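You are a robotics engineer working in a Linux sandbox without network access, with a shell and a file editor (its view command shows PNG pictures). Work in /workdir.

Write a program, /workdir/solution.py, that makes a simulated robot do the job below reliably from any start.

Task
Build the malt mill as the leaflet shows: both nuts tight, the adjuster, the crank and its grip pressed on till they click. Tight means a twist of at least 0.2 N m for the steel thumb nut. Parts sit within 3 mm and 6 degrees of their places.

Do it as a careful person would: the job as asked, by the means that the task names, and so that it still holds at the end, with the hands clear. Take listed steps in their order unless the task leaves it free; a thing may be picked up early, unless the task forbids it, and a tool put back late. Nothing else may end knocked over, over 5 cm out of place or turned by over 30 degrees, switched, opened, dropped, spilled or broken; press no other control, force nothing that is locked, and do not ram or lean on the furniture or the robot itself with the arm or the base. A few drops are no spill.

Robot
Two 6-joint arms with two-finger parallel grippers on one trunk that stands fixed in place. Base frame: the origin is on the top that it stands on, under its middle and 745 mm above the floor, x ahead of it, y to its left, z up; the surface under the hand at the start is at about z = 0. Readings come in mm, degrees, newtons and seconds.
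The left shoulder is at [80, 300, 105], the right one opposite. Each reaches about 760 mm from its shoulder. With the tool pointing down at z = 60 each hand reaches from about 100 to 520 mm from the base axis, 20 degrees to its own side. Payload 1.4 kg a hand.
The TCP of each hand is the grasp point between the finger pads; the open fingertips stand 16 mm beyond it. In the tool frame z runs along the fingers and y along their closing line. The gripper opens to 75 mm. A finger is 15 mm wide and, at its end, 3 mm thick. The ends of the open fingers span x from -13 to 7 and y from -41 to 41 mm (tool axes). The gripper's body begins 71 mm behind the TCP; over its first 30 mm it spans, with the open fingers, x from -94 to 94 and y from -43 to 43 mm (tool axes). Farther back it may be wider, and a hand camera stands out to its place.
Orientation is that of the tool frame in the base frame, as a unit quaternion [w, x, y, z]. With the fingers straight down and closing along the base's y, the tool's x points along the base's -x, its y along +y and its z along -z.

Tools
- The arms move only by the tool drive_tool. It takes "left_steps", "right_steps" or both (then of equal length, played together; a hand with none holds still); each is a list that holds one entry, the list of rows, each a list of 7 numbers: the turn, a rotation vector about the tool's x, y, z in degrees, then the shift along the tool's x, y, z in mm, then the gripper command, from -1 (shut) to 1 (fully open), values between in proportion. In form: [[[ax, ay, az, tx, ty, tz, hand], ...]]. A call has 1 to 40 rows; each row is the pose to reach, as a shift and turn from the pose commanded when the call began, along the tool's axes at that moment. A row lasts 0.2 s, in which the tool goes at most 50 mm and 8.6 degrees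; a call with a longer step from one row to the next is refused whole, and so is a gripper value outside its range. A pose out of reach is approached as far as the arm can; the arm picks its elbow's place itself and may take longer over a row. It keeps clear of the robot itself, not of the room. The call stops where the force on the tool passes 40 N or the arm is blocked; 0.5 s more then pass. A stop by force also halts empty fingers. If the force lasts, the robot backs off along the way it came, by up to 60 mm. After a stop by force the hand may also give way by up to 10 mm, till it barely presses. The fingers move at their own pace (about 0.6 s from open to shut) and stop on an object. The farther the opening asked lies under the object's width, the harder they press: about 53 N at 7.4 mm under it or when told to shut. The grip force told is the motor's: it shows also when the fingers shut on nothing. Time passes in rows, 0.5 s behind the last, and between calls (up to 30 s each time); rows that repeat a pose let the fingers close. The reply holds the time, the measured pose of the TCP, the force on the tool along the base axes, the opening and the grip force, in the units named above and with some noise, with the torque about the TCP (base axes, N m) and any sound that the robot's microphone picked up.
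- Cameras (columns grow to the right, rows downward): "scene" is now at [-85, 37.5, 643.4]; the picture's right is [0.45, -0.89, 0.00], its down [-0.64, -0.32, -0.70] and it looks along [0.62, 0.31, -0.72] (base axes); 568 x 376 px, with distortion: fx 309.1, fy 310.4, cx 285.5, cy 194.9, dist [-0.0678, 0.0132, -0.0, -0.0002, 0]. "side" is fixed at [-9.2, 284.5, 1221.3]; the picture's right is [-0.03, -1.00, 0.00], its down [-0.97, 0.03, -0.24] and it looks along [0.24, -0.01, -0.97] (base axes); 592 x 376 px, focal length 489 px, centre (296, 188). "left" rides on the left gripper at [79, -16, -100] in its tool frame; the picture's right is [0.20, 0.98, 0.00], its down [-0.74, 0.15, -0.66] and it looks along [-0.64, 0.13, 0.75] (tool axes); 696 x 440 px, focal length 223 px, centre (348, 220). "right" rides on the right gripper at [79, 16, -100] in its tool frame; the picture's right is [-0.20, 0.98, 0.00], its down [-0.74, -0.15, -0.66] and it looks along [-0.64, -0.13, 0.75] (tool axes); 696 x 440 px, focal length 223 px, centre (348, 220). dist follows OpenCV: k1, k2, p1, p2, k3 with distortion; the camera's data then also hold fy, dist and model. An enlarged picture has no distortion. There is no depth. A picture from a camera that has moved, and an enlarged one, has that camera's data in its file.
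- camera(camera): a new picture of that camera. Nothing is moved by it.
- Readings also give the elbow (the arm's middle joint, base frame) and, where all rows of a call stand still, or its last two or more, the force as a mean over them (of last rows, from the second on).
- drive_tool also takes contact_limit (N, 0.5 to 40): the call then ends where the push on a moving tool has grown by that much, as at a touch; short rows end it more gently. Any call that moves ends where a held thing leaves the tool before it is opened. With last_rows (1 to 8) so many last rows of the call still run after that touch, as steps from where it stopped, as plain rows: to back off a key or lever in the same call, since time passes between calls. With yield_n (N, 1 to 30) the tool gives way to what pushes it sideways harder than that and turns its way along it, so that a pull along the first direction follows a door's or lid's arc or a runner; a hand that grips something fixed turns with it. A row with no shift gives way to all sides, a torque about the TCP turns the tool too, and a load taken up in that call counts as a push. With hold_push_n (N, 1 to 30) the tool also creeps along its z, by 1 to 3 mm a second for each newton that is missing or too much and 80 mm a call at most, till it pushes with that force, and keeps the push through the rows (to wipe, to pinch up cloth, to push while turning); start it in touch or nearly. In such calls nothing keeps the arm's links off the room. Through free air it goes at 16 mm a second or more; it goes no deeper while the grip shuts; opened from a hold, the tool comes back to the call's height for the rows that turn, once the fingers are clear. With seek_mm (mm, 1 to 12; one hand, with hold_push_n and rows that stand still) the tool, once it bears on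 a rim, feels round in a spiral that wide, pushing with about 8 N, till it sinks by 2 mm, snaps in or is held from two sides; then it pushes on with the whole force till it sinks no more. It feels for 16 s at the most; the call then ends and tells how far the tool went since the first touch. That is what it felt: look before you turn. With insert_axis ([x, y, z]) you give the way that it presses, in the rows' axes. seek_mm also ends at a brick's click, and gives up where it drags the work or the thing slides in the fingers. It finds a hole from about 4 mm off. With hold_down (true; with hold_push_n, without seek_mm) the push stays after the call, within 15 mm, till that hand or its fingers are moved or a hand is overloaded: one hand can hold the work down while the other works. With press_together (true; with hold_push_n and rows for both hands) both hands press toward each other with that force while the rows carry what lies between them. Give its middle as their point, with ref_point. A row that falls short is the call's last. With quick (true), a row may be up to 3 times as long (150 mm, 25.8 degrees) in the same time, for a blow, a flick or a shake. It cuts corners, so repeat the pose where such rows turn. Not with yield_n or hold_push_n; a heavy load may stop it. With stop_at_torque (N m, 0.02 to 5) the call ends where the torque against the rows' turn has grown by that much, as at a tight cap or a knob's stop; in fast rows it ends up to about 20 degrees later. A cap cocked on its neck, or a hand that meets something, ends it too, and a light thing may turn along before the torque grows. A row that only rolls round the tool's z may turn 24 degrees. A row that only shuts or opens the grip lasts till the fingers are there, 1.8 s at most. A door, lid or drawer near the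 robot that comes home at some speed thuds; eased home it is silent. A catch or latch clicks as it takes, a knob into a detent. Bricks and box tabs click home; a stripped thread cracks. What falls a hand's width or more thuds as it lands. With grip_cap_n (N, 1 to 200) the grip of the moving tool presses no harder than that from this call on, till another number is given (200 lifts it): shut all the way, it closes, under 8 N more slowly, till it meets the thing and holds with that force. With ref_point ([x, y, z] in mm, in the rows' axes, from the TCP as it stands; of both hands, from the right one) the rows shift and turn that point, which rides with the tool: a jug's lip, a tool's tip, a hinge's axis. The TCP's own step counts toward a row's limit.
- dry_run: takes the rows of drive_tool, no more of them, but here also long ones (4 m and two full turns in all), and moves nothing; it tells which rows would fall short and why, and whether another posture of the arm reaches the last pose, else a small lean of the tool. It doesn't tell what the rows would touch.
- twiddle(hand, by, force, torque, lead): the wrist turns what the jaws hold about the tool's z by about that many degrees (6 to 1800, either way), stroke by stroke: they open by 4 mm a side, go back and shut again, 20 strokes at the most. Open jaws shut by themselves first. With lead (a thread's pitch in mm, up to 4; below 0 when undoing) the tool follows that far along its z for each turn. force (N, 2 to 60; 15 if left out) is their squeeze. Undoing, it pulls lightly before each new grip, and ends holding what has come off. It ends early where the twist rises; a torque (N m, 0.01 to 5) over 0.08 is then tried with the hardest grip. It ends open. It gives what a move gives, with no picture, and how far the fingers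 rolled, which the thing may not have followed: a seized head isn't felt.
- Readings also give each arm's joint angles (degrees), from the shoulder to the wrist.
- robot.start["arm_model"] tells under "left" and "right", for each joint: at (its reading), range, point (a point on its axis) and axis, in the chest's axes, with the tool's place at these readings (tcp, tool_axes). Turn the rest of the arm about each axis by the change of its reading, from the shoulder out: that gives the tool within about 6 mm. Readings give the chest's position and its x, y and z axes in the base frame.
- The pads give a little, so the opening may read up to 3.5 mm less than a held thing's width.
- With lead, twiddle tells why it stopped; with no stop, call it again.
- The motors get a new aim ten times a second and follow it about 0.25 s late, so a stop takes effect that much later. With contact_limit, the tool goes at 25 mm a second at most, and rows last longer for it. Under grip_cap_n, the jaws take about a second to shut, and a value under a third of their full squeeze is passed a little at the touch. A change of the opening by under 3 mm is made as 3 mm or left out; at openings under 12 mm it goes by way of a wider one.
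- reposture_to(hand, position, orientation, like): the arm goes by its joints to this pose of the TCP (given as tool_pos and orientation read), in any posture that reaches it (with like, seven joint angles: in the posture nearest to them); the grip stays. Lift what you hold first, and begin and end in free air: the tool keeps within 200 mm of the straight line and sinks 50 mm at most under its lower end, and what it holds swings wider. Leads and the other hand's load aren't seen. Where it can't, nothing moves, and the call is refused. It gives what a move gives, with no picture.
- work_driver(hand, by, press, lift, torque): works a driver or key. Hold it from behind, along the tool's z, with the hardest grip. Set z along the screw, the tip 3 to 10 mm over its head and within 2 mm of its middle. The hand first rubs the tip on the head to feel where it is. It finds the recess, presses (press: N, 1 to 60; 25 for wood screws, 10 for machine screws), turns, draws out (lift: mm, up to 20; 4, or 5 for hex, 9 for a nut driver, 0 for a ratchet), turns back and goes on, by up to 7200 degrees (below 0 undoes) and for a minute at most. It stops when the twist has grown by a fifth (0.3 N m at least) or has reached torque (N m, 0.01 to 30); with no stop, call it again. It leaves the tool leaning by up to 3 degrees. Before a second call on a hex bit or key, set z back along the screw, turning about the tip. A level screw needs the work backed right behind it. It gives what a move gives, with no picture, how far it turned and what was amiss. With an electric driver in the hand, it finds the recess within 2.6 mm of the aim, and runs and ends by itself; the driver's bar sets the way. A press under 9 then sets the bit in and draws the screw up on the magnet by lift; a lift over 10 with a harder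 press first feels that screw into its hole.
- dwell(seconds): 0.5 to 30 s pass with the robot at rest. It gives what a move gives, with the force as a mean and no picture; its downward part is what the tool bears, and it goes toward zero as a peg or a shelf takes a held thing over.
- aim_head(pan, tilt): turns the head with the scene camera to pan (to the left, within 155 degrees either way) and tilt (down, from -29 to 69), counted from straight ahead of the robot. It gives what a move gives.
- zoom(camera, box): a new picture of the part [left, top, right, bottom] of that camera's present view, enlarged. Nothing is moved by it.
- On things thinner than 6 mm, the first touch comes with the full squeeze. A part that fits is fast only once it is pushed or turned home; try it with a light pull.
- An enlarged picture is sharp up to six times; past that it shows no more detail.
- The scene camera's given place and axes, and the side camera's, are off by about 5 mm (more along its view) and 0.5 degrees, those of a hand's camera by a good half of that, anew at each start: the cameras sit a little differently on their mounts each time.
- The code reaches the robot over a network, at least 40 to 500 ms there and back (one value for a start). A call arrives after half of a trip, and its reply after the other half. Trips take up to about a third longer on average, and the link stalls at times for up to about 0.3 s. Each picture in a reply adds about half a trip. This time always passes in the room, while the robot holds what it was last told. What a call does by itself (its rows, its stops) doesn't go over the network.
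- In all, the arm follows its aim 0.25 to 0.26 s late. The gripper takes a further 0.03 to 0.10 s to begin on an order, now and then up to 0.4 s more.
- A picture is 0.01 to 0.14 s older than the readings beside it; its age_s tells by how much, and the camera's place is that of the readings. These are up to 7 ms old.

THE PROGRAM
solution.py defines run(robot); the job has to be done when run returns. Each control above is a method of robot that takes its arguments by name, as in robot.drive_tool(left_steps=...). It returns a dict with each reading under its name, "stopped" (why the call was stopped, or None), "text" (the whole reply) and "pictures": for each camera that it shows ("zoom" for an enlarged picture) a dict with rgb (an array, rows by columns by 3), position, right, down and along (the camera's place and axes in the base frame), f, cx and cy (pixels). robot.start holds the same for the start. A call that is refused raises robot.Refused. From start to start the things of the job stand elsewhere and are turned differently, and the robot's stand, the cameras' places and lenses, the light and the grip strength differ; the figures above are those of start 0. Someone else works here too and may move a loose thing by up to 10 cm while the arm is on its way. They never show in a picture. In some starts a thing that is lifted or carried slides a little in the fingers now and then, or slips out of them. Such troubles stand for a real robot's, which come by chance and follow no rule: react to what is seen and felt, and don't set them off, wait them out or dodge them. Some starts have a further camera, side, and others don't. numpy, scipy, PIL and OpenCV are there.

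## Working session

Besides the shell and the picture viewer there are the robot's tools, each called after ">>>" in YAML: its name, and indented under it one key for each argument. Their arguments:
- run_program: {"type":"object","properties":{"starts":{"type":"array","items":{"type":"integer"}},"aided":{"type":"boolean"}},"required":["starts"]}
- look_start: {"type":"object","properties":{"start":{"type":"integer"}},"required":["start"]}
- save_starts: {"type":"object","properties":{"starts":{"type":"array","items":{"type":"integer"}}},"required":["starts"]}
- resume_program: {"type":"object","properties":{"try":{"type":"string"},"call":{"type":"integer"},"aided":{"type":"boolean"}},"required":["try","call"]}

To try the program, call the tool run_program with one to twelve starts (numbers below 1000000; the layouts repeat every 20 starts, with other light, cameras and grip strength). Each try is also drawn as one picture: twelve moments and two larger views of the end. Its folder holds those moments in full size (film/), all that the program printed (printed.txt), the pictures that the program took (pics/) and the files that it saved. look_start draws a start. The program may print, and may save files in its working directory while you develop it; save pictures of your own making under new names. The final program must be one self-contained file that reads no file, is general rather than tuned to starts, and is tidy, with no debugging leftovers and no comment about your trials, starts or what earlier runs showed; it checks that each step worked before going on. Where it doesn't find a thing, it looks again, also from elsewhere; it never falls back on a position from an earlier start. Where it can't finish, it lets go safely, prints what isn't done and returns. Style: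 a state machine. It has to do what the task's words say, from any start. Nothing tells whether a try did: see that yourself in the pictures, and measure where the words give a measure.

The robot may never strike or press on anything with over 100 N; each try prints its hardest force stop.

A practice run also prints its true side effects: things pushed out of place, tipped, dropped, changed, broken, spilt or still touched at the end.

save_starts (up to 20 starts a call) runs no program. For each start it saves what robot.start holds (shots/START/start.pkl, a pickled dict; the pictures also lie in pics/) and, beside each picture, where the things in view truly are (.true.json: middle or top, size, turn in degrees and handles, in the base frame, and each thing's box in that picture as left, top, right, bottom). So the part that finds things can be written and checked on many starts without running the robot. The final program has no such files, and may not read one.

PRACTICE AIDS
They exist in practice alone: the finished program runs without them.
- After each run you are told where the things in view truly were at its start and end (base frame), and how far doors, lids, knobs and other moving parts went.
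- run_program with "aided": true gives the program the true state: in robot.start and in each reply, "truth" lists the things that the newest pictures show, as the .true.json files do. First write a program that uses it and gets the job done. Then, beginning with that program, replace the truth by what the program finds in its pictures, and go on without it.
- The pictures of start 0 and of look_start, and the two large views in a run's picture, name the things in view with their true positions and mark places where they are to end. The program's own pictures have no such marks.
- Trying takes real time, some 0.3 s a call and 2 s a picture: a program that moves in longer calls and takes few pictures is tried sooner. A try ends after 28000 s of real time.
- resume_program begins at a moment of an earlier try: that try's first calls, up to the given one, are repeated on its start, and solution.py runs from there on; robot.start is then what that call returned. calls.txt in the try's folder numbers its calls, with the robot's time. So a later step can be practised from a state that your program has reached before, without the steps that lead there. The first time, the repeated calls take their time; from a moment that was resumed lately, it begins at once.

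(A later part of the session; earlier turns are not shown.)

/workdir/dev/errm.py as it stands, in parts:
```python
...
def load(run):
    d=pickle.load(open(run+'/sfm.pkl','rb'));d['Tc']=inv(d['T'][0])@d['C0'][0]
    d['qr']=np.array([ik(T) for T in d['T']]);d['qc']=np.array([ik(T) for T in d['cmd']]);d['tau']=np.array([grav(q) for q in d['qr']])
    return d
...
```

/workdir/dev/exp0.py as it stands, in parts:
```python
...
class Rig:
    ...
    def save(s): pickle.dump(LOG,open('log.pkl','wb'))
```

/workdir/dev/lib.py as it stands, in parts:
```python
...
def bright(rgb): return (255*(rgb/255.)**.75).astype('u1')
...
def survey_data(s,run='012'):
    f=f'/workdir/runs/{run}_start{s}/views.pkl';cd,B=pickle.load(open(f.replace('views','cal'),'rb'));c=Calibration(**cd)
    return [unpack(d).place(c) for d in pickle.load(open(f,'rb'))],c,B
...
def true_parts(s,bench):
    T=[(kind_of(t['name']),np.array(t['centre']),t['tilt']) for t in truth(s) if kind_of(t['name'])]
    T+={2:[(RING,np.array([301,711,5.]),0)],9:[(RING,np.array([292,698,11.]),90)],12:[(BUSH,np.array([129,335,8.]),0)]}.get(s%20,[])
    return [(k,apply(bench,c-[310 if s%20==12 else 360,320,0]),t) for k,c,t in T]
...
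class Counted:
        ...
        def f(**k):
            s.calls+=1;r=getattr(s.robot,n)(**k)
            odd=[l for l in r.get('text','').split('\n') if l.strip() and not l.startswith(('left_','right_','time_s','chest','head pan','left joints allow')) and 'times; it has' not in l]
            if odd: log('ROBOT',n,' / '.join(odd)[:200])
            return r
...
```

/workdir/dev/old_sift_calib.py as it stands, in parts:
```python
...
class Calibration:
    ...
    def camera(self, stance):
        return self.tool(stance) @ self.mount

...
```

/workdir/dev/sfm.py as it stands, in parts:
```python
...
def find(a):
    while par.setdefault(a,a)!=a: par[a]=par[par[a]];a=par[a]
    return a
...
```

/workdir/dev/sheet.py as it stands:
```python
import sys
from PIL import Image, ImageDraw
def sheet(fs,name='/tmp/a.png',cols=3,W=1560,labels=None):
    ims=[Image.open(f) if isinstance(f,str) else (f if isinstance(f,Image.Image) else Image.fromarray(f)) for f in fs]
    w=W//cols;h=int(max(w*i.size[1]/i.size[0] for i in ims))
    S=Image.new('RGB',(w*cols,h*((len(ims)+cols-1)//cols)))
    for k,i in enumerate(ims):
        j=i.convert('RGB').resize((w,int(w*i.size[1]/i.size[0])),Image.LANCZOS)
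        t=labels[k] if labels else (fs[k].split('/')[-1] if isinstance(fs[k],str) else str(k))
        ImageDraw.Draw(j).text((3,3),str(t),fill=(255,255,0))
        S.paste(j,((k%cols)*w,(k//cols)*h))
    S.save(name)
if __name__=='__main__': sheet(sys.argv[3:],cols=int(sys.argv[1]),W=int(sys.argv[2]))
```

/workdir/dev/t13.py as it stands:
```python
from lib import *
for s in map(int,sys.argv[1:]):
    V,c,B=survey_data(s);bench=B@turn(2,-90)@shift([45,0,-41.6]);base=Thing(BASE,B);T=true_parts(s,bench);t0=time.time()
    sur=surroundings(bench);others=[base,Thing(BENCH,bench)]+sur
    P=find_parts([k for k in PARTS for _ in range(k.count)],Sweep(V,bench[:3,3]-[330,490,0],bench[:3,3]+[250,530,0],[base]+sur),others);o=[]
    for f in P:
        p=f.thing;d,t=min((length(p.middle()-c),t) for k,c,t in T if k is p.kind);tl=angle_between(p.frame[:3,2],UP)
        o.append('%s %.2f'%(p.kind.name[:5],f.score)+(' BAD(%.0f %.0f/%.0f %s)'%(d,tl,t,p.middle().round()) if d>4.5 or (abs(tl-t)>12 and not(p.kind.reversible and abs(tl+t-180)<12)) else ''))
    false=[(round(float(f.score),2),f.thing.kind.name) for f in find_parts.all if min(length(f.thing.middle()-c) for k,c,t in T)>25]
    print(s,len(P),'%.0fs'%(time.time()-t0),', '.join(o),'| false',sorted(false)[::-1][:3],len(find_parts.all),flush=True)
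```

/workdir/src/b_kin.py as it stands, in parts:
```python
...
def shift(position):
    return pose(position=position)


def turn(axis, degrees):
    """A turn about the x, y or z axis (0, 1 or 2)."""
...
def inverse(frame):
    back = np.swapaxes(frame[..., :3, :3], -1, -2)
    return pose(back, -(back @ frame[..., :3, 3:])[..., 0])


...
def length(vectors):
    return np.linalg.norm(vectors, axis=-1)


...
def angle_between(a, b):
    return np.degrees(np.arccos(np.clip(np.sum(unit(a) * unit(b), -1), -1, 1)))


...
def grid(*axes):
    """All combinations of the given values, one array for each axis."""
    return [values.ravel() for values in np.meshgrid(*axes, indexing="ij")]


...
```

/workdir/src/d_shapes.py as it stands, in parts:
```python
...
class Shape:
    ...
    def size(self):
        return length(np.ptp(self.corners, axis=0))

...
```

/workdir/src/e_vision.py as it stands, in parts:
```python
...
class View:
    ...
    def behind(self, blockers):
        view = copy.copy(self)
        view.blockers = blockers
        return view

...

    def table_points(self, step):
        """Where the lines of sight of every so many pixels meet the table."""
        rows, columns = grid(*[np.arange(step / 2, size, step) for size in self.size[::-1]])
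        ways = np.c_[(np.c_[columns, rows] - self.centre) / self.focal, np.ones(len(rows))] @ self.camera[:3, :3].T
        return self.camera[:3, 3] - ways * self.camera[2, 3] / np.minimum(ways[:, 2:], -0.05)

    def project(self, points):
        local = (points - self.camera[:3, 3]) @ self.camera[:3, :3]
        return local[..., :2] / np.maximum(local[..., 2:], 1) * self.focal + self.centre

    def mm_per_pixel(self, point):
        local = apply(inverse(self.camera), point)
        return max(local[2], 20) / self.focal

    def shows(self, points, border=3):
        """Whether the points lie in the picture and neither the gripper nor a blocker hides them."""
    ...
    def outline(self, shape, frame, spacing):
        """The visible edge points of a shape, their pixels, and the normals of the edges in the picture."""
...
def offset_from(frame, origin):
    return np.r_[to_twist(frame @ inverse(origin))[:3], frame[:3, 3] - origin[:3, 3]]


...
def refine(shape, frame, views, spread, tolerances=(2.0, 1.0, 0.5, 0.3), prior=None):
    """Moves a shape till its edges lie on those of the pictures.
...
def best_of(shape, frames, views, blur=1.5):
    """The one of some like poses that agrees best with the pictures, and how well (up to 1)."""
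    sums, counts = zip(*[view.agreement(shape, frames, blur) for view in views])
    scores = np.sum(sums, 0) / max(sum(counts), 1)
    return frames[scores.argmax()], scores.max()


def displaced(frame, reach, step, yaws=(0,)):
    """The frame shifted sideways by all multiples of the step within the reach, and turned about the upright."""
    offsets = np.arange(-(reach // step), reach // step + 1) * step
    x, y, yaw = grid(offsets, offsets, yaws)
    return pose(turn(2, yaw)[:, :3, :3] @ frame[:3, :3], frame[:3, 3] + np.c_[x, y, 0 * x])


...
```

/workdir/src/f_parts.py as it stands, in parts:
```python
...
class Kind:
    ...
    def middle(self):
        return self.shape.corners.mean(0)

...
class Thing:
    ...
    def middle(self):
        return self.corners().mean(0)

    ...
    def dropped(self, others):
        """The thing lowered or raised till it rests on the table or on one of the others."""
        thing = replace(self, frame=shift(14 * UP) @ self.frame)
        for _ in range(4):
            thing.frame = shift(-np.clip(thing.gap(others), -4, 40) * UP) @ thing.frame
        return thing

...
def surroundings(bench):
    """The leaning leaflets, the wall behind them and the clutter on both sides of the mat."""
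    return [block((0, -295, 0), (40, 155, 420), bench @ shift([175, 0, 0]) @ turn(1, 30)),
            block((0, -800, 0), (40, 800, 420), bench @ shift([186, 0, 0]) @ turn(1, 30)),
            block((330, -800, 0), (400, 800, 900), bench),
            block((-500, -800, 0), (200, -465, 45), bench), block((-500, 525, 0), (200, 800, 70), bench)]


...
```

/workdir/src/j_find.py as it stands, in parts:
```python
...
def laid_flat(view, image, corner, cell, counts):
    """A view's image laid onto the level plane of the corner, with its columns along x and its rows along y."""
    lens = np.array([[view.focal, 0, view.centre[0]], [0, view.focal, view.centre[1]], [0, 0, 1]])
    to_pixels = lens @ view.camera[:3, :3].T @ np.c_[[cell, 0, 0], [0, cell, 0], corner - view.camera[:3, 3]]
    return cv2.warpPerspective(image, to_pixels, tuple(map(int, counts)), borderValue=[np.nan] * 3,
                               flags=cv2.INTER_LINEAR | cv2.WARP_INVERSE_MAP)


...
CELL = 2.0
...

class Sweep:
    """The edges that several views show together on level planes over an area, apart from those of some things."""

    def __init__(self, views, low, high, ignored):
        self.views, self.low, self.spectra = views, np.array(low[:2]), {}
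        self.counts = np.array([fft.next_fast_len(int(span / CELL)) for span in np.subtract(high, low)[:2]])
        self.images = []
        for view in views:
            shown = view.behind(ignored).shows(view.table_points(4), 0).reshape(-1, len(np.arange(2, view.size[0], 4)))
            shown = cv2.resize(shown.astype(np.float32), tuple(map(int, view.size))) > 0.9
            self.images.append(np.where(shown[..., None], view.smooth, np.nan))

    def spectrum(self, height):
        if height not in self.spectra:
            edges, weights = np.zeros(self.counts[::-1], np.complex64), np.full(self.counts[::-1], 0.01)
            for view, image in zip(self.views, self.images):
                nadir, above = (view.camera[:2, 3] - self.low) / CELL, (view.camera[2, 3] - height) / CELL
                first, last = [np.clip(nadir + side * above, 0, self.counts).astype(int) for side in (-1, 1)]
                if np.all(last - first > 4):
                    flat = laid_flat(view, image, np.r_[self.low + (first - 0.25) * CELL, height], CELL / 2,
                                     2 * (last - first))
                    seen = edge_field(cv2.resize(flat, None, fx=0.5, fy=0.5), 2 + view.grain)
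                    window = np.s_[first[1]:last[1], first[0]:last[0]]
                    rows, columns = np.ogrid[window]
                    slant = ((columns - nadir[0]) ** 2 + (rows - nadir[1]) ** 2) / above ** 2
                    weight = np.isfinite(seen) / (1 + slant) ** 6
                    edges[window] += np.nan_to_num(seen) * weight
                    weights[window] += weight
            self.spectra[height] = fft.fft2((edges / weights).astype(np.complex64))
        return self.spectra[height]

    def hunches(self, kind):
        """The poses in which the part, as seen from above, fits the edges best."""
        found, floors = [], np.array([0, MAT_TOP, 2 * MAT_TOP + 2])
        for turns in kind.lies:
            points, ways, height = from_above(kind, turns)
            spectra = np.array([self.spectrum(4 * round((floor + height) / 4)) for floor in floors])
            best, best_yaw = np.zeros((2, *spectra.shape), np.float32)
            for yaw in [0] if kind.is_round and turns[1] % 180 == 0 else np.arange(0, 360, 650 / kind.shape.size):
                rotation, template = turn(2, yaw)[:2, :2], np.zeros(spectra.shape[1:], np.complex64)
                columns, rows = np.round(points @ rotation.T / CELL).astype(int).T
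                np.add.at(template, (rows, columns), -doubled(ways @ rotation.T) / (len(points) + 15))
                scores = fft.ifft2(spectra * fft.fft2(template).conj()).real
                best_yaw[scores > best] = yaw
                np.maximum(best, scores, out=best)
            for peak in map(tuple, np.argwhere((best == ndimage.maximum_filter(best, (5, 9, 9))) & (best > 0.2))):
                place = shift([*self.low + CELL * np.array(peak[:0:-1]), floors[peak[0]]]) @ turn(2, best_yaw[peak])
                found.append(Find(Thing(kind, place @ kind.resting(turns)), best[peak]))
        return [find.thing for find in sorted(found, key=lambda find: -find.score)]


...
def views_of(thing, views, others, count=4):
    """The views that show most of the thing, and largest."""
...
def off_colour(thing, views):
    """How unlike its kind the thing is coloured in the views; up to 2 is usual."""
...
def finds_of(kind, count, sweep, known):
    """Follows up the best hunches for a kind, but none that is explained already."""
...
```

View /tmp/a.png

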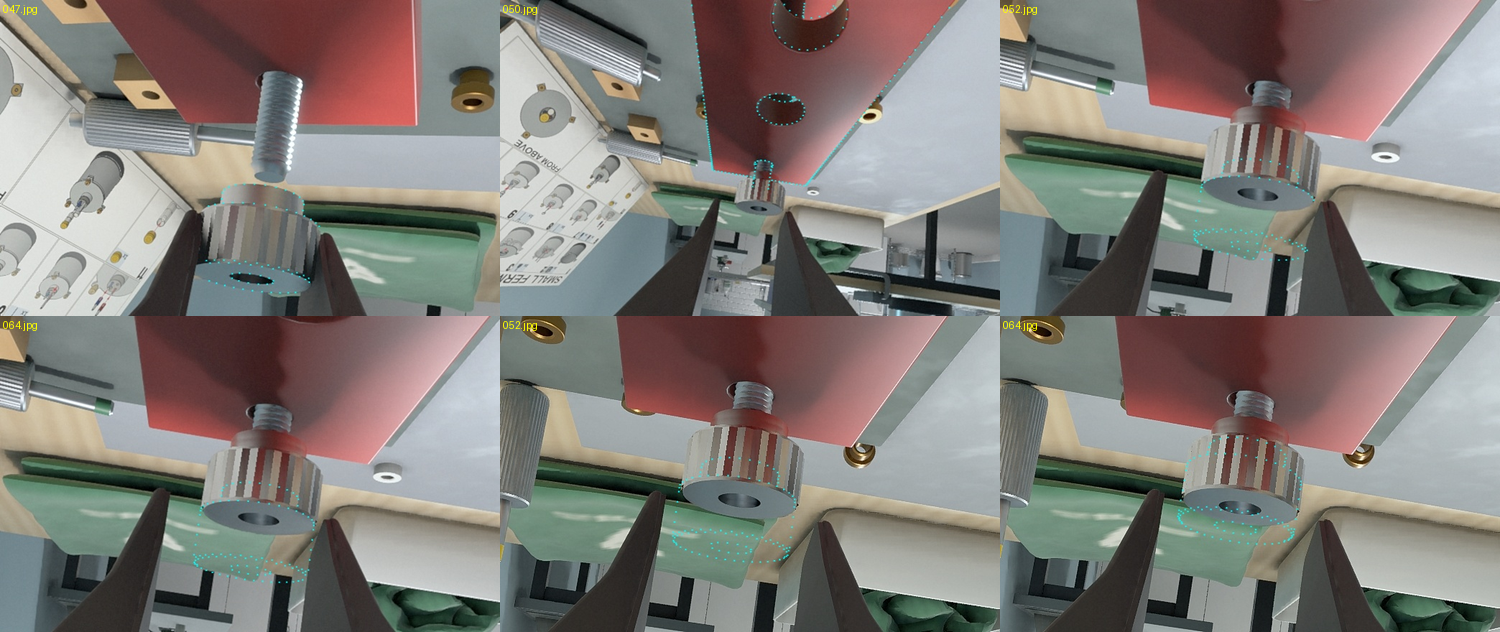

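```bash
cd /workdir && cd dev && export OMP_NUM_THREADS=1 && (python t13.py 0 22 3 45 66 > /tmp/o1 & python t13.py 8 29 12 57 38 > /tmp/o2; wait); cat /tmp/o1 /tmp/o2; cat t14.py
```

```text
0 15 28s ring 1.09, bush 1.07, ring 1.02, tube 0.97, nut 0.96, nut 0.95, adjus 0.95, bush 0.93, bush 0.92, end p 0.91, bush 0.90, long  0.74, short 0.72, grip 0.64, crank 0.43 BAD(216 90/90 [314. -48.  23.]) | false [(0.49, 'bush'), (0.45, 'short roller'), (0.44, 'ring')] 110
22 16 31s nut 1.11, bush 1.03, bush 0.98, crank 0.93, ring 0.92, adjus 0.92, bush 0.91, end p 0.86, long  0.86 BAD(78 0/90 [423. 708.  71.]), bush 0.79, tube 0.79, tube 0.77, ring 0.75, nut 0.68, grip 0.59 BAD(31 3/90 [139.  -7.  31.]), short 0.50 BAD(72 89/0 [440. 649.  27.]) | false [(0.59, 'grip'), (0.53, 'tube'), (0.48, 'bush')] 102
3 16 34s ring 1.17, end p 1.11, ring 1.11, nut 1.08, nut 1.01, bush 1.00, tube 1.00, tube 0.95, bush 0.94, bush 0.92, crank 0.90, bush 0.88, adjus 0.86, grip 0.83, long  0.64, short 0.53 | false [(0.68, 'ring'), (0.48, 'tube'), (0.47, 'long roller')] 102
45 15 28s ring 1.29, end p 1.23, ring 1.10, bush 1.08, bush 1.07, bush 1.03, bush 1.02, nut 0.99, nut 0.97, tube 0.91, adjus 0.87, tube 0.84, crank 0.84, grip 0.76, long  0.75 | false [(0.61, 'tube'), (0.6, 'tube'), (0.58, 'tube')] 103
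66 14 28s ring 1.24, end p 1.10, bush 1.09, tube 1.05, nut 1.03, ring 1.02, bush 1.02, bush 1.01, tube 0.98, adjus 0.91, nut 0.89, crank 0.82, short 0.81, grip 0.67 | false [(0.35, 'tube'), (0.34, 'tube'), (0.32, 'long roller')] 101
8 15 29s ring 1.13, end p 1.12, nut 1.12, ring 1.10, nut 1.05, bush 1.04, bush 0.98, adjus 0.98, tube 0.95, bush 0.91, crank 0.89, tube 0.87, long  0.70, short 0.52 BAD(134 90/90 [451. 582.  44.]), grip 0.50 | false [(0.54, 'tube'), (0.52, 'short roller'), (0.52, 'short roller')] 97
29 16 33s end p 1.17, nut 1.12, tube 1.11, ring 1.06, nut 0.99, adjus 0.99, bush 0.96, bush 0.95, tube 0.95, bush 0.88, crank 0.87, bush 0.87, grip 0.79, long  0.71, short 0.66, ring 0.56 BAD(3 0/90 [283. 698.  13.]) | false [(0.53, 'bush'), (0.49, 'tube'), (0.39, 'bush')] 101
12 16 28s tube 1.09, nut 1.08, ring 1.08, end p 1.07, tube 1.06, bush 1.04, bush 1.03, bush 1.00, bush 0.96, nut 0.94, adjus 0.92, crank 0.85, short 0.81, long  0.78, grip 0.77, ring 0.43 BAD(591 91/0 [14.  4. 13.]) | false [(0.63, 'nut'), (0.62, 'nut'), (0.55, 'tube')] 100
57 15 30s ring 1.24, ring 1.23, bush 1.08, tube 1.03, tube 1.02, end p 1.00, nut 0.96, bush 0.94, bush 0.94, adjus 0.93, nut 0.90, short 0.74, grip 0.73, crank 0.70, long  0.59 BAD(247 91/83 [450. 655.  26.]) | false [(0.59, 'long roller'), (0.59, 'long roller'), (0.55, 'ring')] 93
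38 16 32s ring 1.34, ring 1.29, bush 1.11, tube 1.11, bush 1.09, nut 1.01, tube 1.01, bush 0.98, nut 0.94, end p 0.94, bush 0.92, crank 0.78, adjus 0.76, long  0.69, grip 0.43 BAD(892 0/90 [171. 735.  32.]), short 0.43 BAD(6 89/90 [516. 619.  22.]) | false [(0.52, 'nut'), (0.43, 'grip'), (0.39, 'grip')] 104
from lib import *
ims=[];lab=[]
for s,kind in [(8,CRANK),(8,SHORT_ROLLER),(8,GRIP),(29,LONG_ROLLER),(38,SHORT_ROLLER),(38,GRIP),(0,TUBE),(22,LONG_ROLLER),(29,BUSH)]:
    V,c,B=survey_data(s);bench=B@turn(2,-90)@shift([45,0,-41.6]);base=Thing(BASE,B);T=true_parts(s,bench)
    sur=surroundings(bench);others=[base,Thing(BENCH,bench)]+sur;sw=Sweep(V,bench[:3,3]-[330,490,0],bench[:3,3]+[250,530,0],[base]+sur)
    H=sw.hunches(kind)
    for k,p,t in T:
        if k is kind:
            r=[(i,h) for i,h in enumerate(H) if length(h.middle()-p)<20][:3]
            print(s,kind.name,p.round(),[(i,(h.middle()-p).round().tolist(),round(angle_between(h.frame[:3,2],UP))) for i,h in r])
            for i,h in r[:1]:
                vs=views_of(h,V,others);f=home_in(h,vs);print('     ',len(vs),'%.2f'%f.score,f.thing.middle()-p,'colour %.1f %.1f'%(off_colour(h,vs),off_colour(f.thing,vs)),[o.kind.name for o in others if f.thing.overlaps(o)],['%.2f'%home_in(w,vs).score for w in twins(f.thing)])
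                if kind is not BUSH: ims.append(overlay(vs[0],[f.thing],3,1.3,2));lab.append(f'{s} {kind.name}')
sheet(ims,cols=4,labels=lab)
```

```bash
cd /workdir/dev && export OMP_NUM_THREADS=1 && cat > t15.py <<'E'
from lib import *
ims=[];lab=[]
for s,kind in [(0,CRANK),(0,TUBE),(22,LONG_ROLLER),(22,GRIP),(45,SHORT_ROLLER),(66,LONG_ROLLER),(66,BUSH),(8,SHORT_ROLLER),(8,BUSH),(29,RING),(12,RING),(57,LONG_ROLLER),(57,BUSH),(38,GRIP),(38,SHORT_ROLLER)]:
    V,c,B=survey_data(s);bench=B@turn(2,-90)@shift([45,0,-41.6]);base=Thing(BASE,B);T=true_parts(s,bench)
    sur=surroundings(bench);others=[base,Thing(BENCH,bench)]+sur;sw=Sweep(V,bench[:3,3]-[330,490,0],bench[:3,3]+[250,530,0],[base]+sur)
    H=sw.hunches(kind);F=finds_of(kind,kind.count,sw,others)
    for k,p,t in T:
        if k is kind and not any(length(f.thing.middle()-p)<5 and f.score>.72 for f in F):
            r=[(i,h) for i,h in enumerate(H) if length(h.middle()-p)<25][:3]
            print(s,kind.name,p.round(),t,[(i,(h.middle()-p).round().tolist(),round(angle_between(h.frame[:3,2],UP))) for i,h in r],['%.2f'%f.score for f in F if length(f.thing.middle()-p)<25])
            th=Thing(kind,shift(p-kind.middle));vs=views_of(th,V,others)
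            if not vs: print('  no view');continue
            v=vs[0];px=v.project(p);w=int(max(kind.shape.size*.9,45)/v.mm_per_pixel(p));ims.append(cv2.getRectSubPix(bright(v.rgb),(2*w,int(1.5*w)),tuple(map(float,px))));lab.append(f'{s} {kind.name} {len(vs)}')
sheet(ims,cols=5,labels=lab)
E
python t15.py
```

```text
0 crank [397. 152.  22.] 90 [(28, [-0.0, 2.0, 1.0], 90), (93, [-6.0, -12.0, 1.0], 90), (211, [-0.0, 4.0, 1.0], 90)] []
0 tube [482. 150.  58.] 0 [(57, [1.0, 1.0, 0.0], 0), (302, [11.0, -17.0, -12.0], 0), (450, [21.0, -3.0, -12.0], 0)] []
22 grip [140.  16.  10.] 90 [(7, [1.0, 3.0, 1.0], 90), (215, [-21.0, 11.0, 1.0], 90), (245, [3.0, 23.0, 1.0], 90)] ['0.50']
45 short roller [542. 639.  15.] 90 [(91, [0.0, 1.0, 1.0], 90), (367, [-6.0, 17.0, 1.0], 90)] []
66 long roller [532. 432.  15.] 90 [(529, [-7.0, -1.0, 1.0], 90)] []
66 bush [200. 707.   9.] 90 [(44, [-4.0, 0.0, 13.0], 72), (199, [-3.0, -23.0, 1.0], 72), (290, [-1.0, 21.0, 1.0], 72)] ['0.40']
8 short roller [539. 679.  15.] 90 [(467, [-2.0, 0.0, 13.0], 90)] []
8 bush [419. 701.   9.] 73 [(93, [1.0, 2.0, 1.0], 72), (113, [-22.0, -2.0, 1.0], 72), (450, [-2.0, 2.0, -1.0], 0)] []
29 ring [283. 698.  10.] 90 [(6, [-1.0, 2.0, 6.0], 0), (42, [-23.0, -6.0, 1.0], 90), (48, [23.0, -2.0, 1.0], 90)] ['0.56']
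57 long roller [468. 408.  33.] 83 [(0, [1.0, 3.0, 9.0], 90), (55, [9.0, -19.0, -5.0], 90)] []
57 bush [232. 697.   8.] 72 [(186, [-14.0, -2.0, 2.0], 72), (205, [24.0, 1.0, 2.0], 72), (217, [-2.0, 0.0, 2.0], 72)] []
38 grip [489. -98.  11.] 90 [(46, [-16.0, 6.0, 12.0], 90), (155, [22.0, 6.0, 0.0], 90), (157, [20.0, -6.0, 0.0], 90)] []
38 short roller [513. 619.  27.] 90 [(1, [2.0, 1.0, 1.0], 90)] ['0.43']
```

View /tmp/a.png

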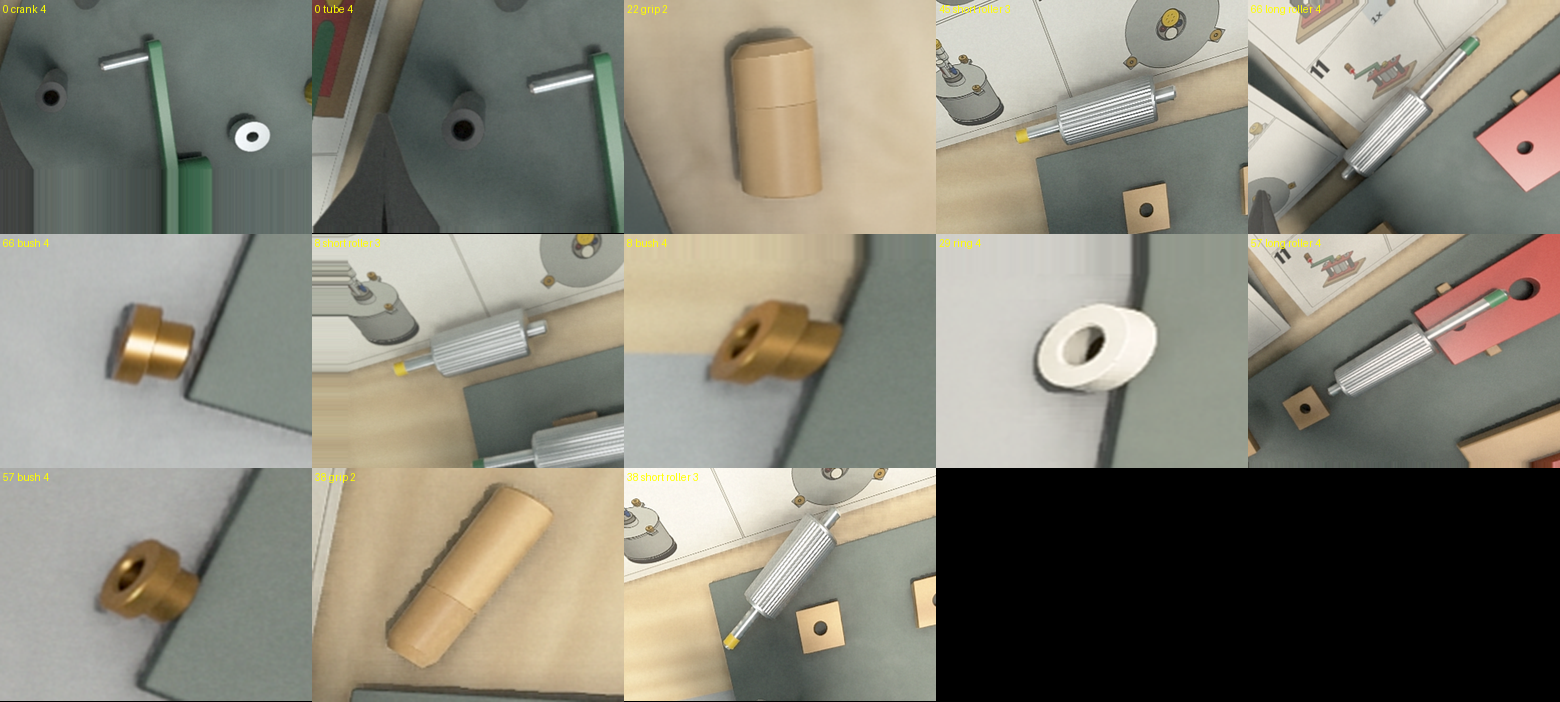

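```bash
cd /workdir && cp -r src /tmp/src_ctx4 && python - <<'E'
s=open('src/j_find.py').read()
a=s.index("class Sweep:");b=s.index("    def spectrum(")
s=s[:a]+'''class Sweep:
    """The edges that several views show together on level planes over an area, apart from those of known things."""

    def __init__(self, views, low, high, known):
        self.views, self.low, self.spectra = views, np.array(low[:2]), {}
        self.counts = np.array([fft.next_fast_len(int(span / CELL)) for span in np.subtract(high, low)[:2]])
        self.images = []
        for view in views:
            shown = view.behind([thing for thing in known if thing.kind in PARTS + (BASE,)]).shows(view.level_points(0), 0)
            shown &= view.behind([thing for thing in known if thing.kind.name == "block"]).shows(view.level_points(40), 0)
            shown = shown.reshape(-1, len(np.arange(2, view.size[0], 4))).astype(np.float32)
            shown = cv2.resize(shown, tuple(map(int, view.size)))
            for bench in [thing for thing in known if thing.kind is BENCH]:
                for pixel in view.outline(BENCH.shape, bench.frame, 1.5)[1]:
                    cv2.circle(shown, tuple(map(int, np.round(pixel))), 2, 0, -1)
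            self.images.append(np.where(shown[..., None] > 0.9, view.smooth, np.nan))

'''+s[b:]
s=s.replace('''        return [find.thing for find in sorted(found, key=lambda find: -find.score)]''','''        return sorted(found, key=lambda find: -find.score)''')
open('src/j_find.py','w').write(s)
s=open('src/e_vision.py').read()
a=s.index("    def table_points(");b=s.index("    def project(")
s=s[:a]+'''    def level_points(self, height):
        """Where the lines of sight of every fourth pixel come down to a height."""
        rows, columns = grid(*[np.arange(2, size, 4) for size in self.size[::-1]])
        ways = np.c_[(np.c_[columns, rows] - self.centre) / self.focal, np.ones(len(rows))] @ self.camera[:3, :3].T
        return self.camera[:3, 3] + ways * (height - self.camera[2, 3]) / np.minimum(ways[:, 2:], -0.05)

'''+s[b:]
open('src/e_vision.py','w').write(s)
E
cd dev && export OMP_NUM_THREADS=1 && cat > t16.py <<'E'
from lib import *
out=[]
for s in map(int,sys.argv[2:]):
    V,c,B=survey_data(s);bench=B@turn(2,-90)@shift([45,0,-41.6]);base=Thing(BASE,B);T=true_parts(s,bench)
    f=refine(BENCH.shape,bench,V[12:],[.01,.01,.5,3,3,.01],(4,2.5,1.5,1,.6));print(s,'bench %.2f'%f.support,offset_from(f.frame,bench));bench=f.frame
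    others=[base,Thing(BENCH,bench)]+surroundings(bench);sw=Sweep(V,bench[:3,3]-[330,490,0],bench[:3,3]+[250,530,0],others);t0=time.time()
    for kind in PARTS:
        for i,h in enumerate(sw.hunches(kind)[:250]):
            th=h.thing.dropped(others);vs=views_of(th,V,others,3)
            if not vs: continue
            col=off_colour(th,vs);a=[0,0]
            if col<7:
                fr,a0=best_of(kind.shape,displaced(th.frame,3,1.5,(-3,0,3)),vs,2);a=[a0,best_of(kind.shape,displaced(fr,1.5,.75),vs,1)[1]]
            d,j=min((length(th.middle()-p),j) for j,(k,p,t) in enumerate(T) if k is kind)
            tl=angle_between(th.frame[:3,2],UP);ok=d<(14 if kind.shape.size>90 else 8) and (abs(tl-T[j][2])<25 or kind is RING)
            out.append((s,PARTS.index(kind),j if ok else -1,i,h.score,col,*a,th.middle()[2]-h.thing.middle()[2],min(length(th.middle()-p) for k,p,t in T)))
    print(time.time()-t0)
np.save(sys.argv[1],np.array(out))
E
(python t16.py /tmp/h1 0 22 3 45 66 > /tmp/o1 & python t16.py /tmp/h2 8 29 12 57 38 > /tmp/o2; wait); cat /tmp/o1 /tmp/o2
cat > t17.py <<'E'
from lib import *
D=np.r_[np.load('/tmp/h1.npy'),np.load('/tmp/h2.npy')]
s,k,j,i,e,c,a2,a1,dz,dn=D.T
for name,sc in dict(edge=e,ec=e-.05*c,ec2=e-.08*np.maximum(c-1.5,0),a2=a2-.08*np.maximum(c-1.5,0),a1=a1-.08*np.maximum(c-1.5,0),all=(e+a1+a2)/3-.08*np.maximum(c-1.5,0),all2=(e+a1+a2)/3-.05*np.maximum(c-1.5,0),ea=(e+a1)/2-.06*np.maximum(c-1.5,0)).items():
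    R=[]
    for ss in set(s):
        for kk in set(k):
            m=(s==ss)&(k==kk);T=set(j[m])-{-1}
            if len(T)<PARTS[int(kk)].count: R.append((999,int(ss),PARTS[int(kk)].name[:5]))
            for t in T: R.append((int((sc[m&(j<0)&(dn>30)]>sc[m&(j==t)].max()).sum()),int(ss),PARTS[int(kk)].name[:5]))
    print(name,' '.join('%d:%d%s'%r for r in sorted(R)[::-1][:13]))
E
python t17.py
```

```text
0 bench 0.41 [ 0.02 -0.02  0.01 -0.02  1.05 -0.  ]
55.870672941207886
22 bench 0.40 [ 0.01 -0.02 -0.02  0.75  0.86 -0.01]
47.58329176902771
3 bench 0.38 [ 0.01 -0.   -0.23 -0.06  0.3  -0.  ]
55.27964401245117
45 bench 0.45 [ 0.01 -0.   -0.05 -0.38 -0.02  0.  ]
63.105563163757324
66 bench 0.48 [-0.01  0.   -0.14  0.14  0.46  0.  ]
56.55877447128296
8 bench 0.45 [ 0.02  0.   -0.19  0.01 -0.03 -0.01]
51.300525426864624
29 bench 0.46 [ 0.02 -0.01 -0.01  0.11  0.48 -0.  ]
50.12773323059082
12 bench 0.48 [-0.02 -0.01 -0.03 -0.03  0.35 -0.01]
51.68951082229614
57 bench 0.46 [-0.   -0.   -0.02 -0.27  0.3  -0.  ]
55.367701053619385
38 bench 0.46 [-0.01 -0.01  0.15  0.83  0.59 -0.  ]
48.92956829071045
edge 999:66long  999:57bush 79:8bush 28:0tube 10:38tube 10:22tube 9:8tube 9:3grip 8:0tube 7:66bush 7:12tube 6:45tube 6:29crank
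ec 999:66long  999:57bush 108:57long  8:0tube 5:8tube 4:45tube 4:12tube 4:12tube 3:45tube 3:29tube 3:3tube 3:0tube 2:57tube
ec2 999:66long  999:57bush 214:57long  6:0tube 5:45tube 5:8tube 5:8tube 4:12tube 4:12tube 3:45tube 3:29tube 3:0tube 2:66tube
a2 999:66long  999:57bush 224:57long  42:45short 9:8bush 6:66bush 4:29ring 2:38short 2:29short 2:12tube 1:45tube 1:29tube 1:29tube
a1 999:66long  999:57bush 224:57long  22:45short 7:66bush 4:29ring 3:8bush 1:45tube 1:29tube 1:12short 0:66tube 0:66tube 0:66short
all 999:66long  999:57bush 219:57long  13:45short 5:66bush 2:29ring 2:12tube 1:45tube 1:45tube 1:29tube 1:29tube 1:8tube 1:8tube
all2 999:66long  999:57bush 219:57long  9:8bush 7:45short 5:66bush 2:29ring 2:12tube 1:45tube 1:45tube 1:29tube 1:29tube 1:12tube
ea 999:66long  999:57bush 219:57long  3:66bush 1:45tube 1:45tube 1:45short 1:29tube 1:29tube 1:29ring 1:12tube 1:8tube 1:8tube
```

```bash
cd /workdir/dev && export OMP_NUM_THREADS=1 && cat > t18.py <<'E'
from lib import *
ims=[];lab=[]
for s in (66,45,8,29,0,12):
    V,c,B=survey_data(s);bench=B@turn(2,-90)@shift([45,0,-41.6]);bench=refine(BENCH.shape,bench,V[12:],[.01,.01,.5,3,3,.01],(4,2.5,1.5,1,.6)).frame
    # orthophoto of the strip behind the mat at z=0
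    acc=0;W=0
    for v in V[12:]:
        w=copy.copy(v);w.camera=inverse(bench)@v.camera
        sh=v.shows(v.level_points(0),0).reshape(-1,len(np.arange(2,v.size[0],4))).astype('f4');sh=cv2.resize(sh,tuple(map(int,v.size)))>.9
        f=laid_flat(w,np.where(sh[...,None],v.smooth,np.nan),np.array([130,-480,0.]),.6,(170,1650));X,Y=np.meshgrid(130+.6*np.arange(170),-480+.6*np.arange(1650))
        wt=np.isfinite(f[...,0])/(1+((X-w.camera[0,3])**2+(Y-w.camera[1,3])**2)/w.camera[2,3]**2)**60;acc=acc+np.nan_to_num(f)*wt[...,None];W=W+wt
    im=bright((acc/(W[...,None]+1e-40)).clip(0,255)).transpose(1,0,2)[::-1,::-1].copy()
    for x in (175,186): im[169-int((x-130)/.6),::6]=(255,0,255)
    ims.append(im);lab.append(s)
sheet(ims,cols=1,labels=lab)
E
python t18.py
```

```text
(no output)
```

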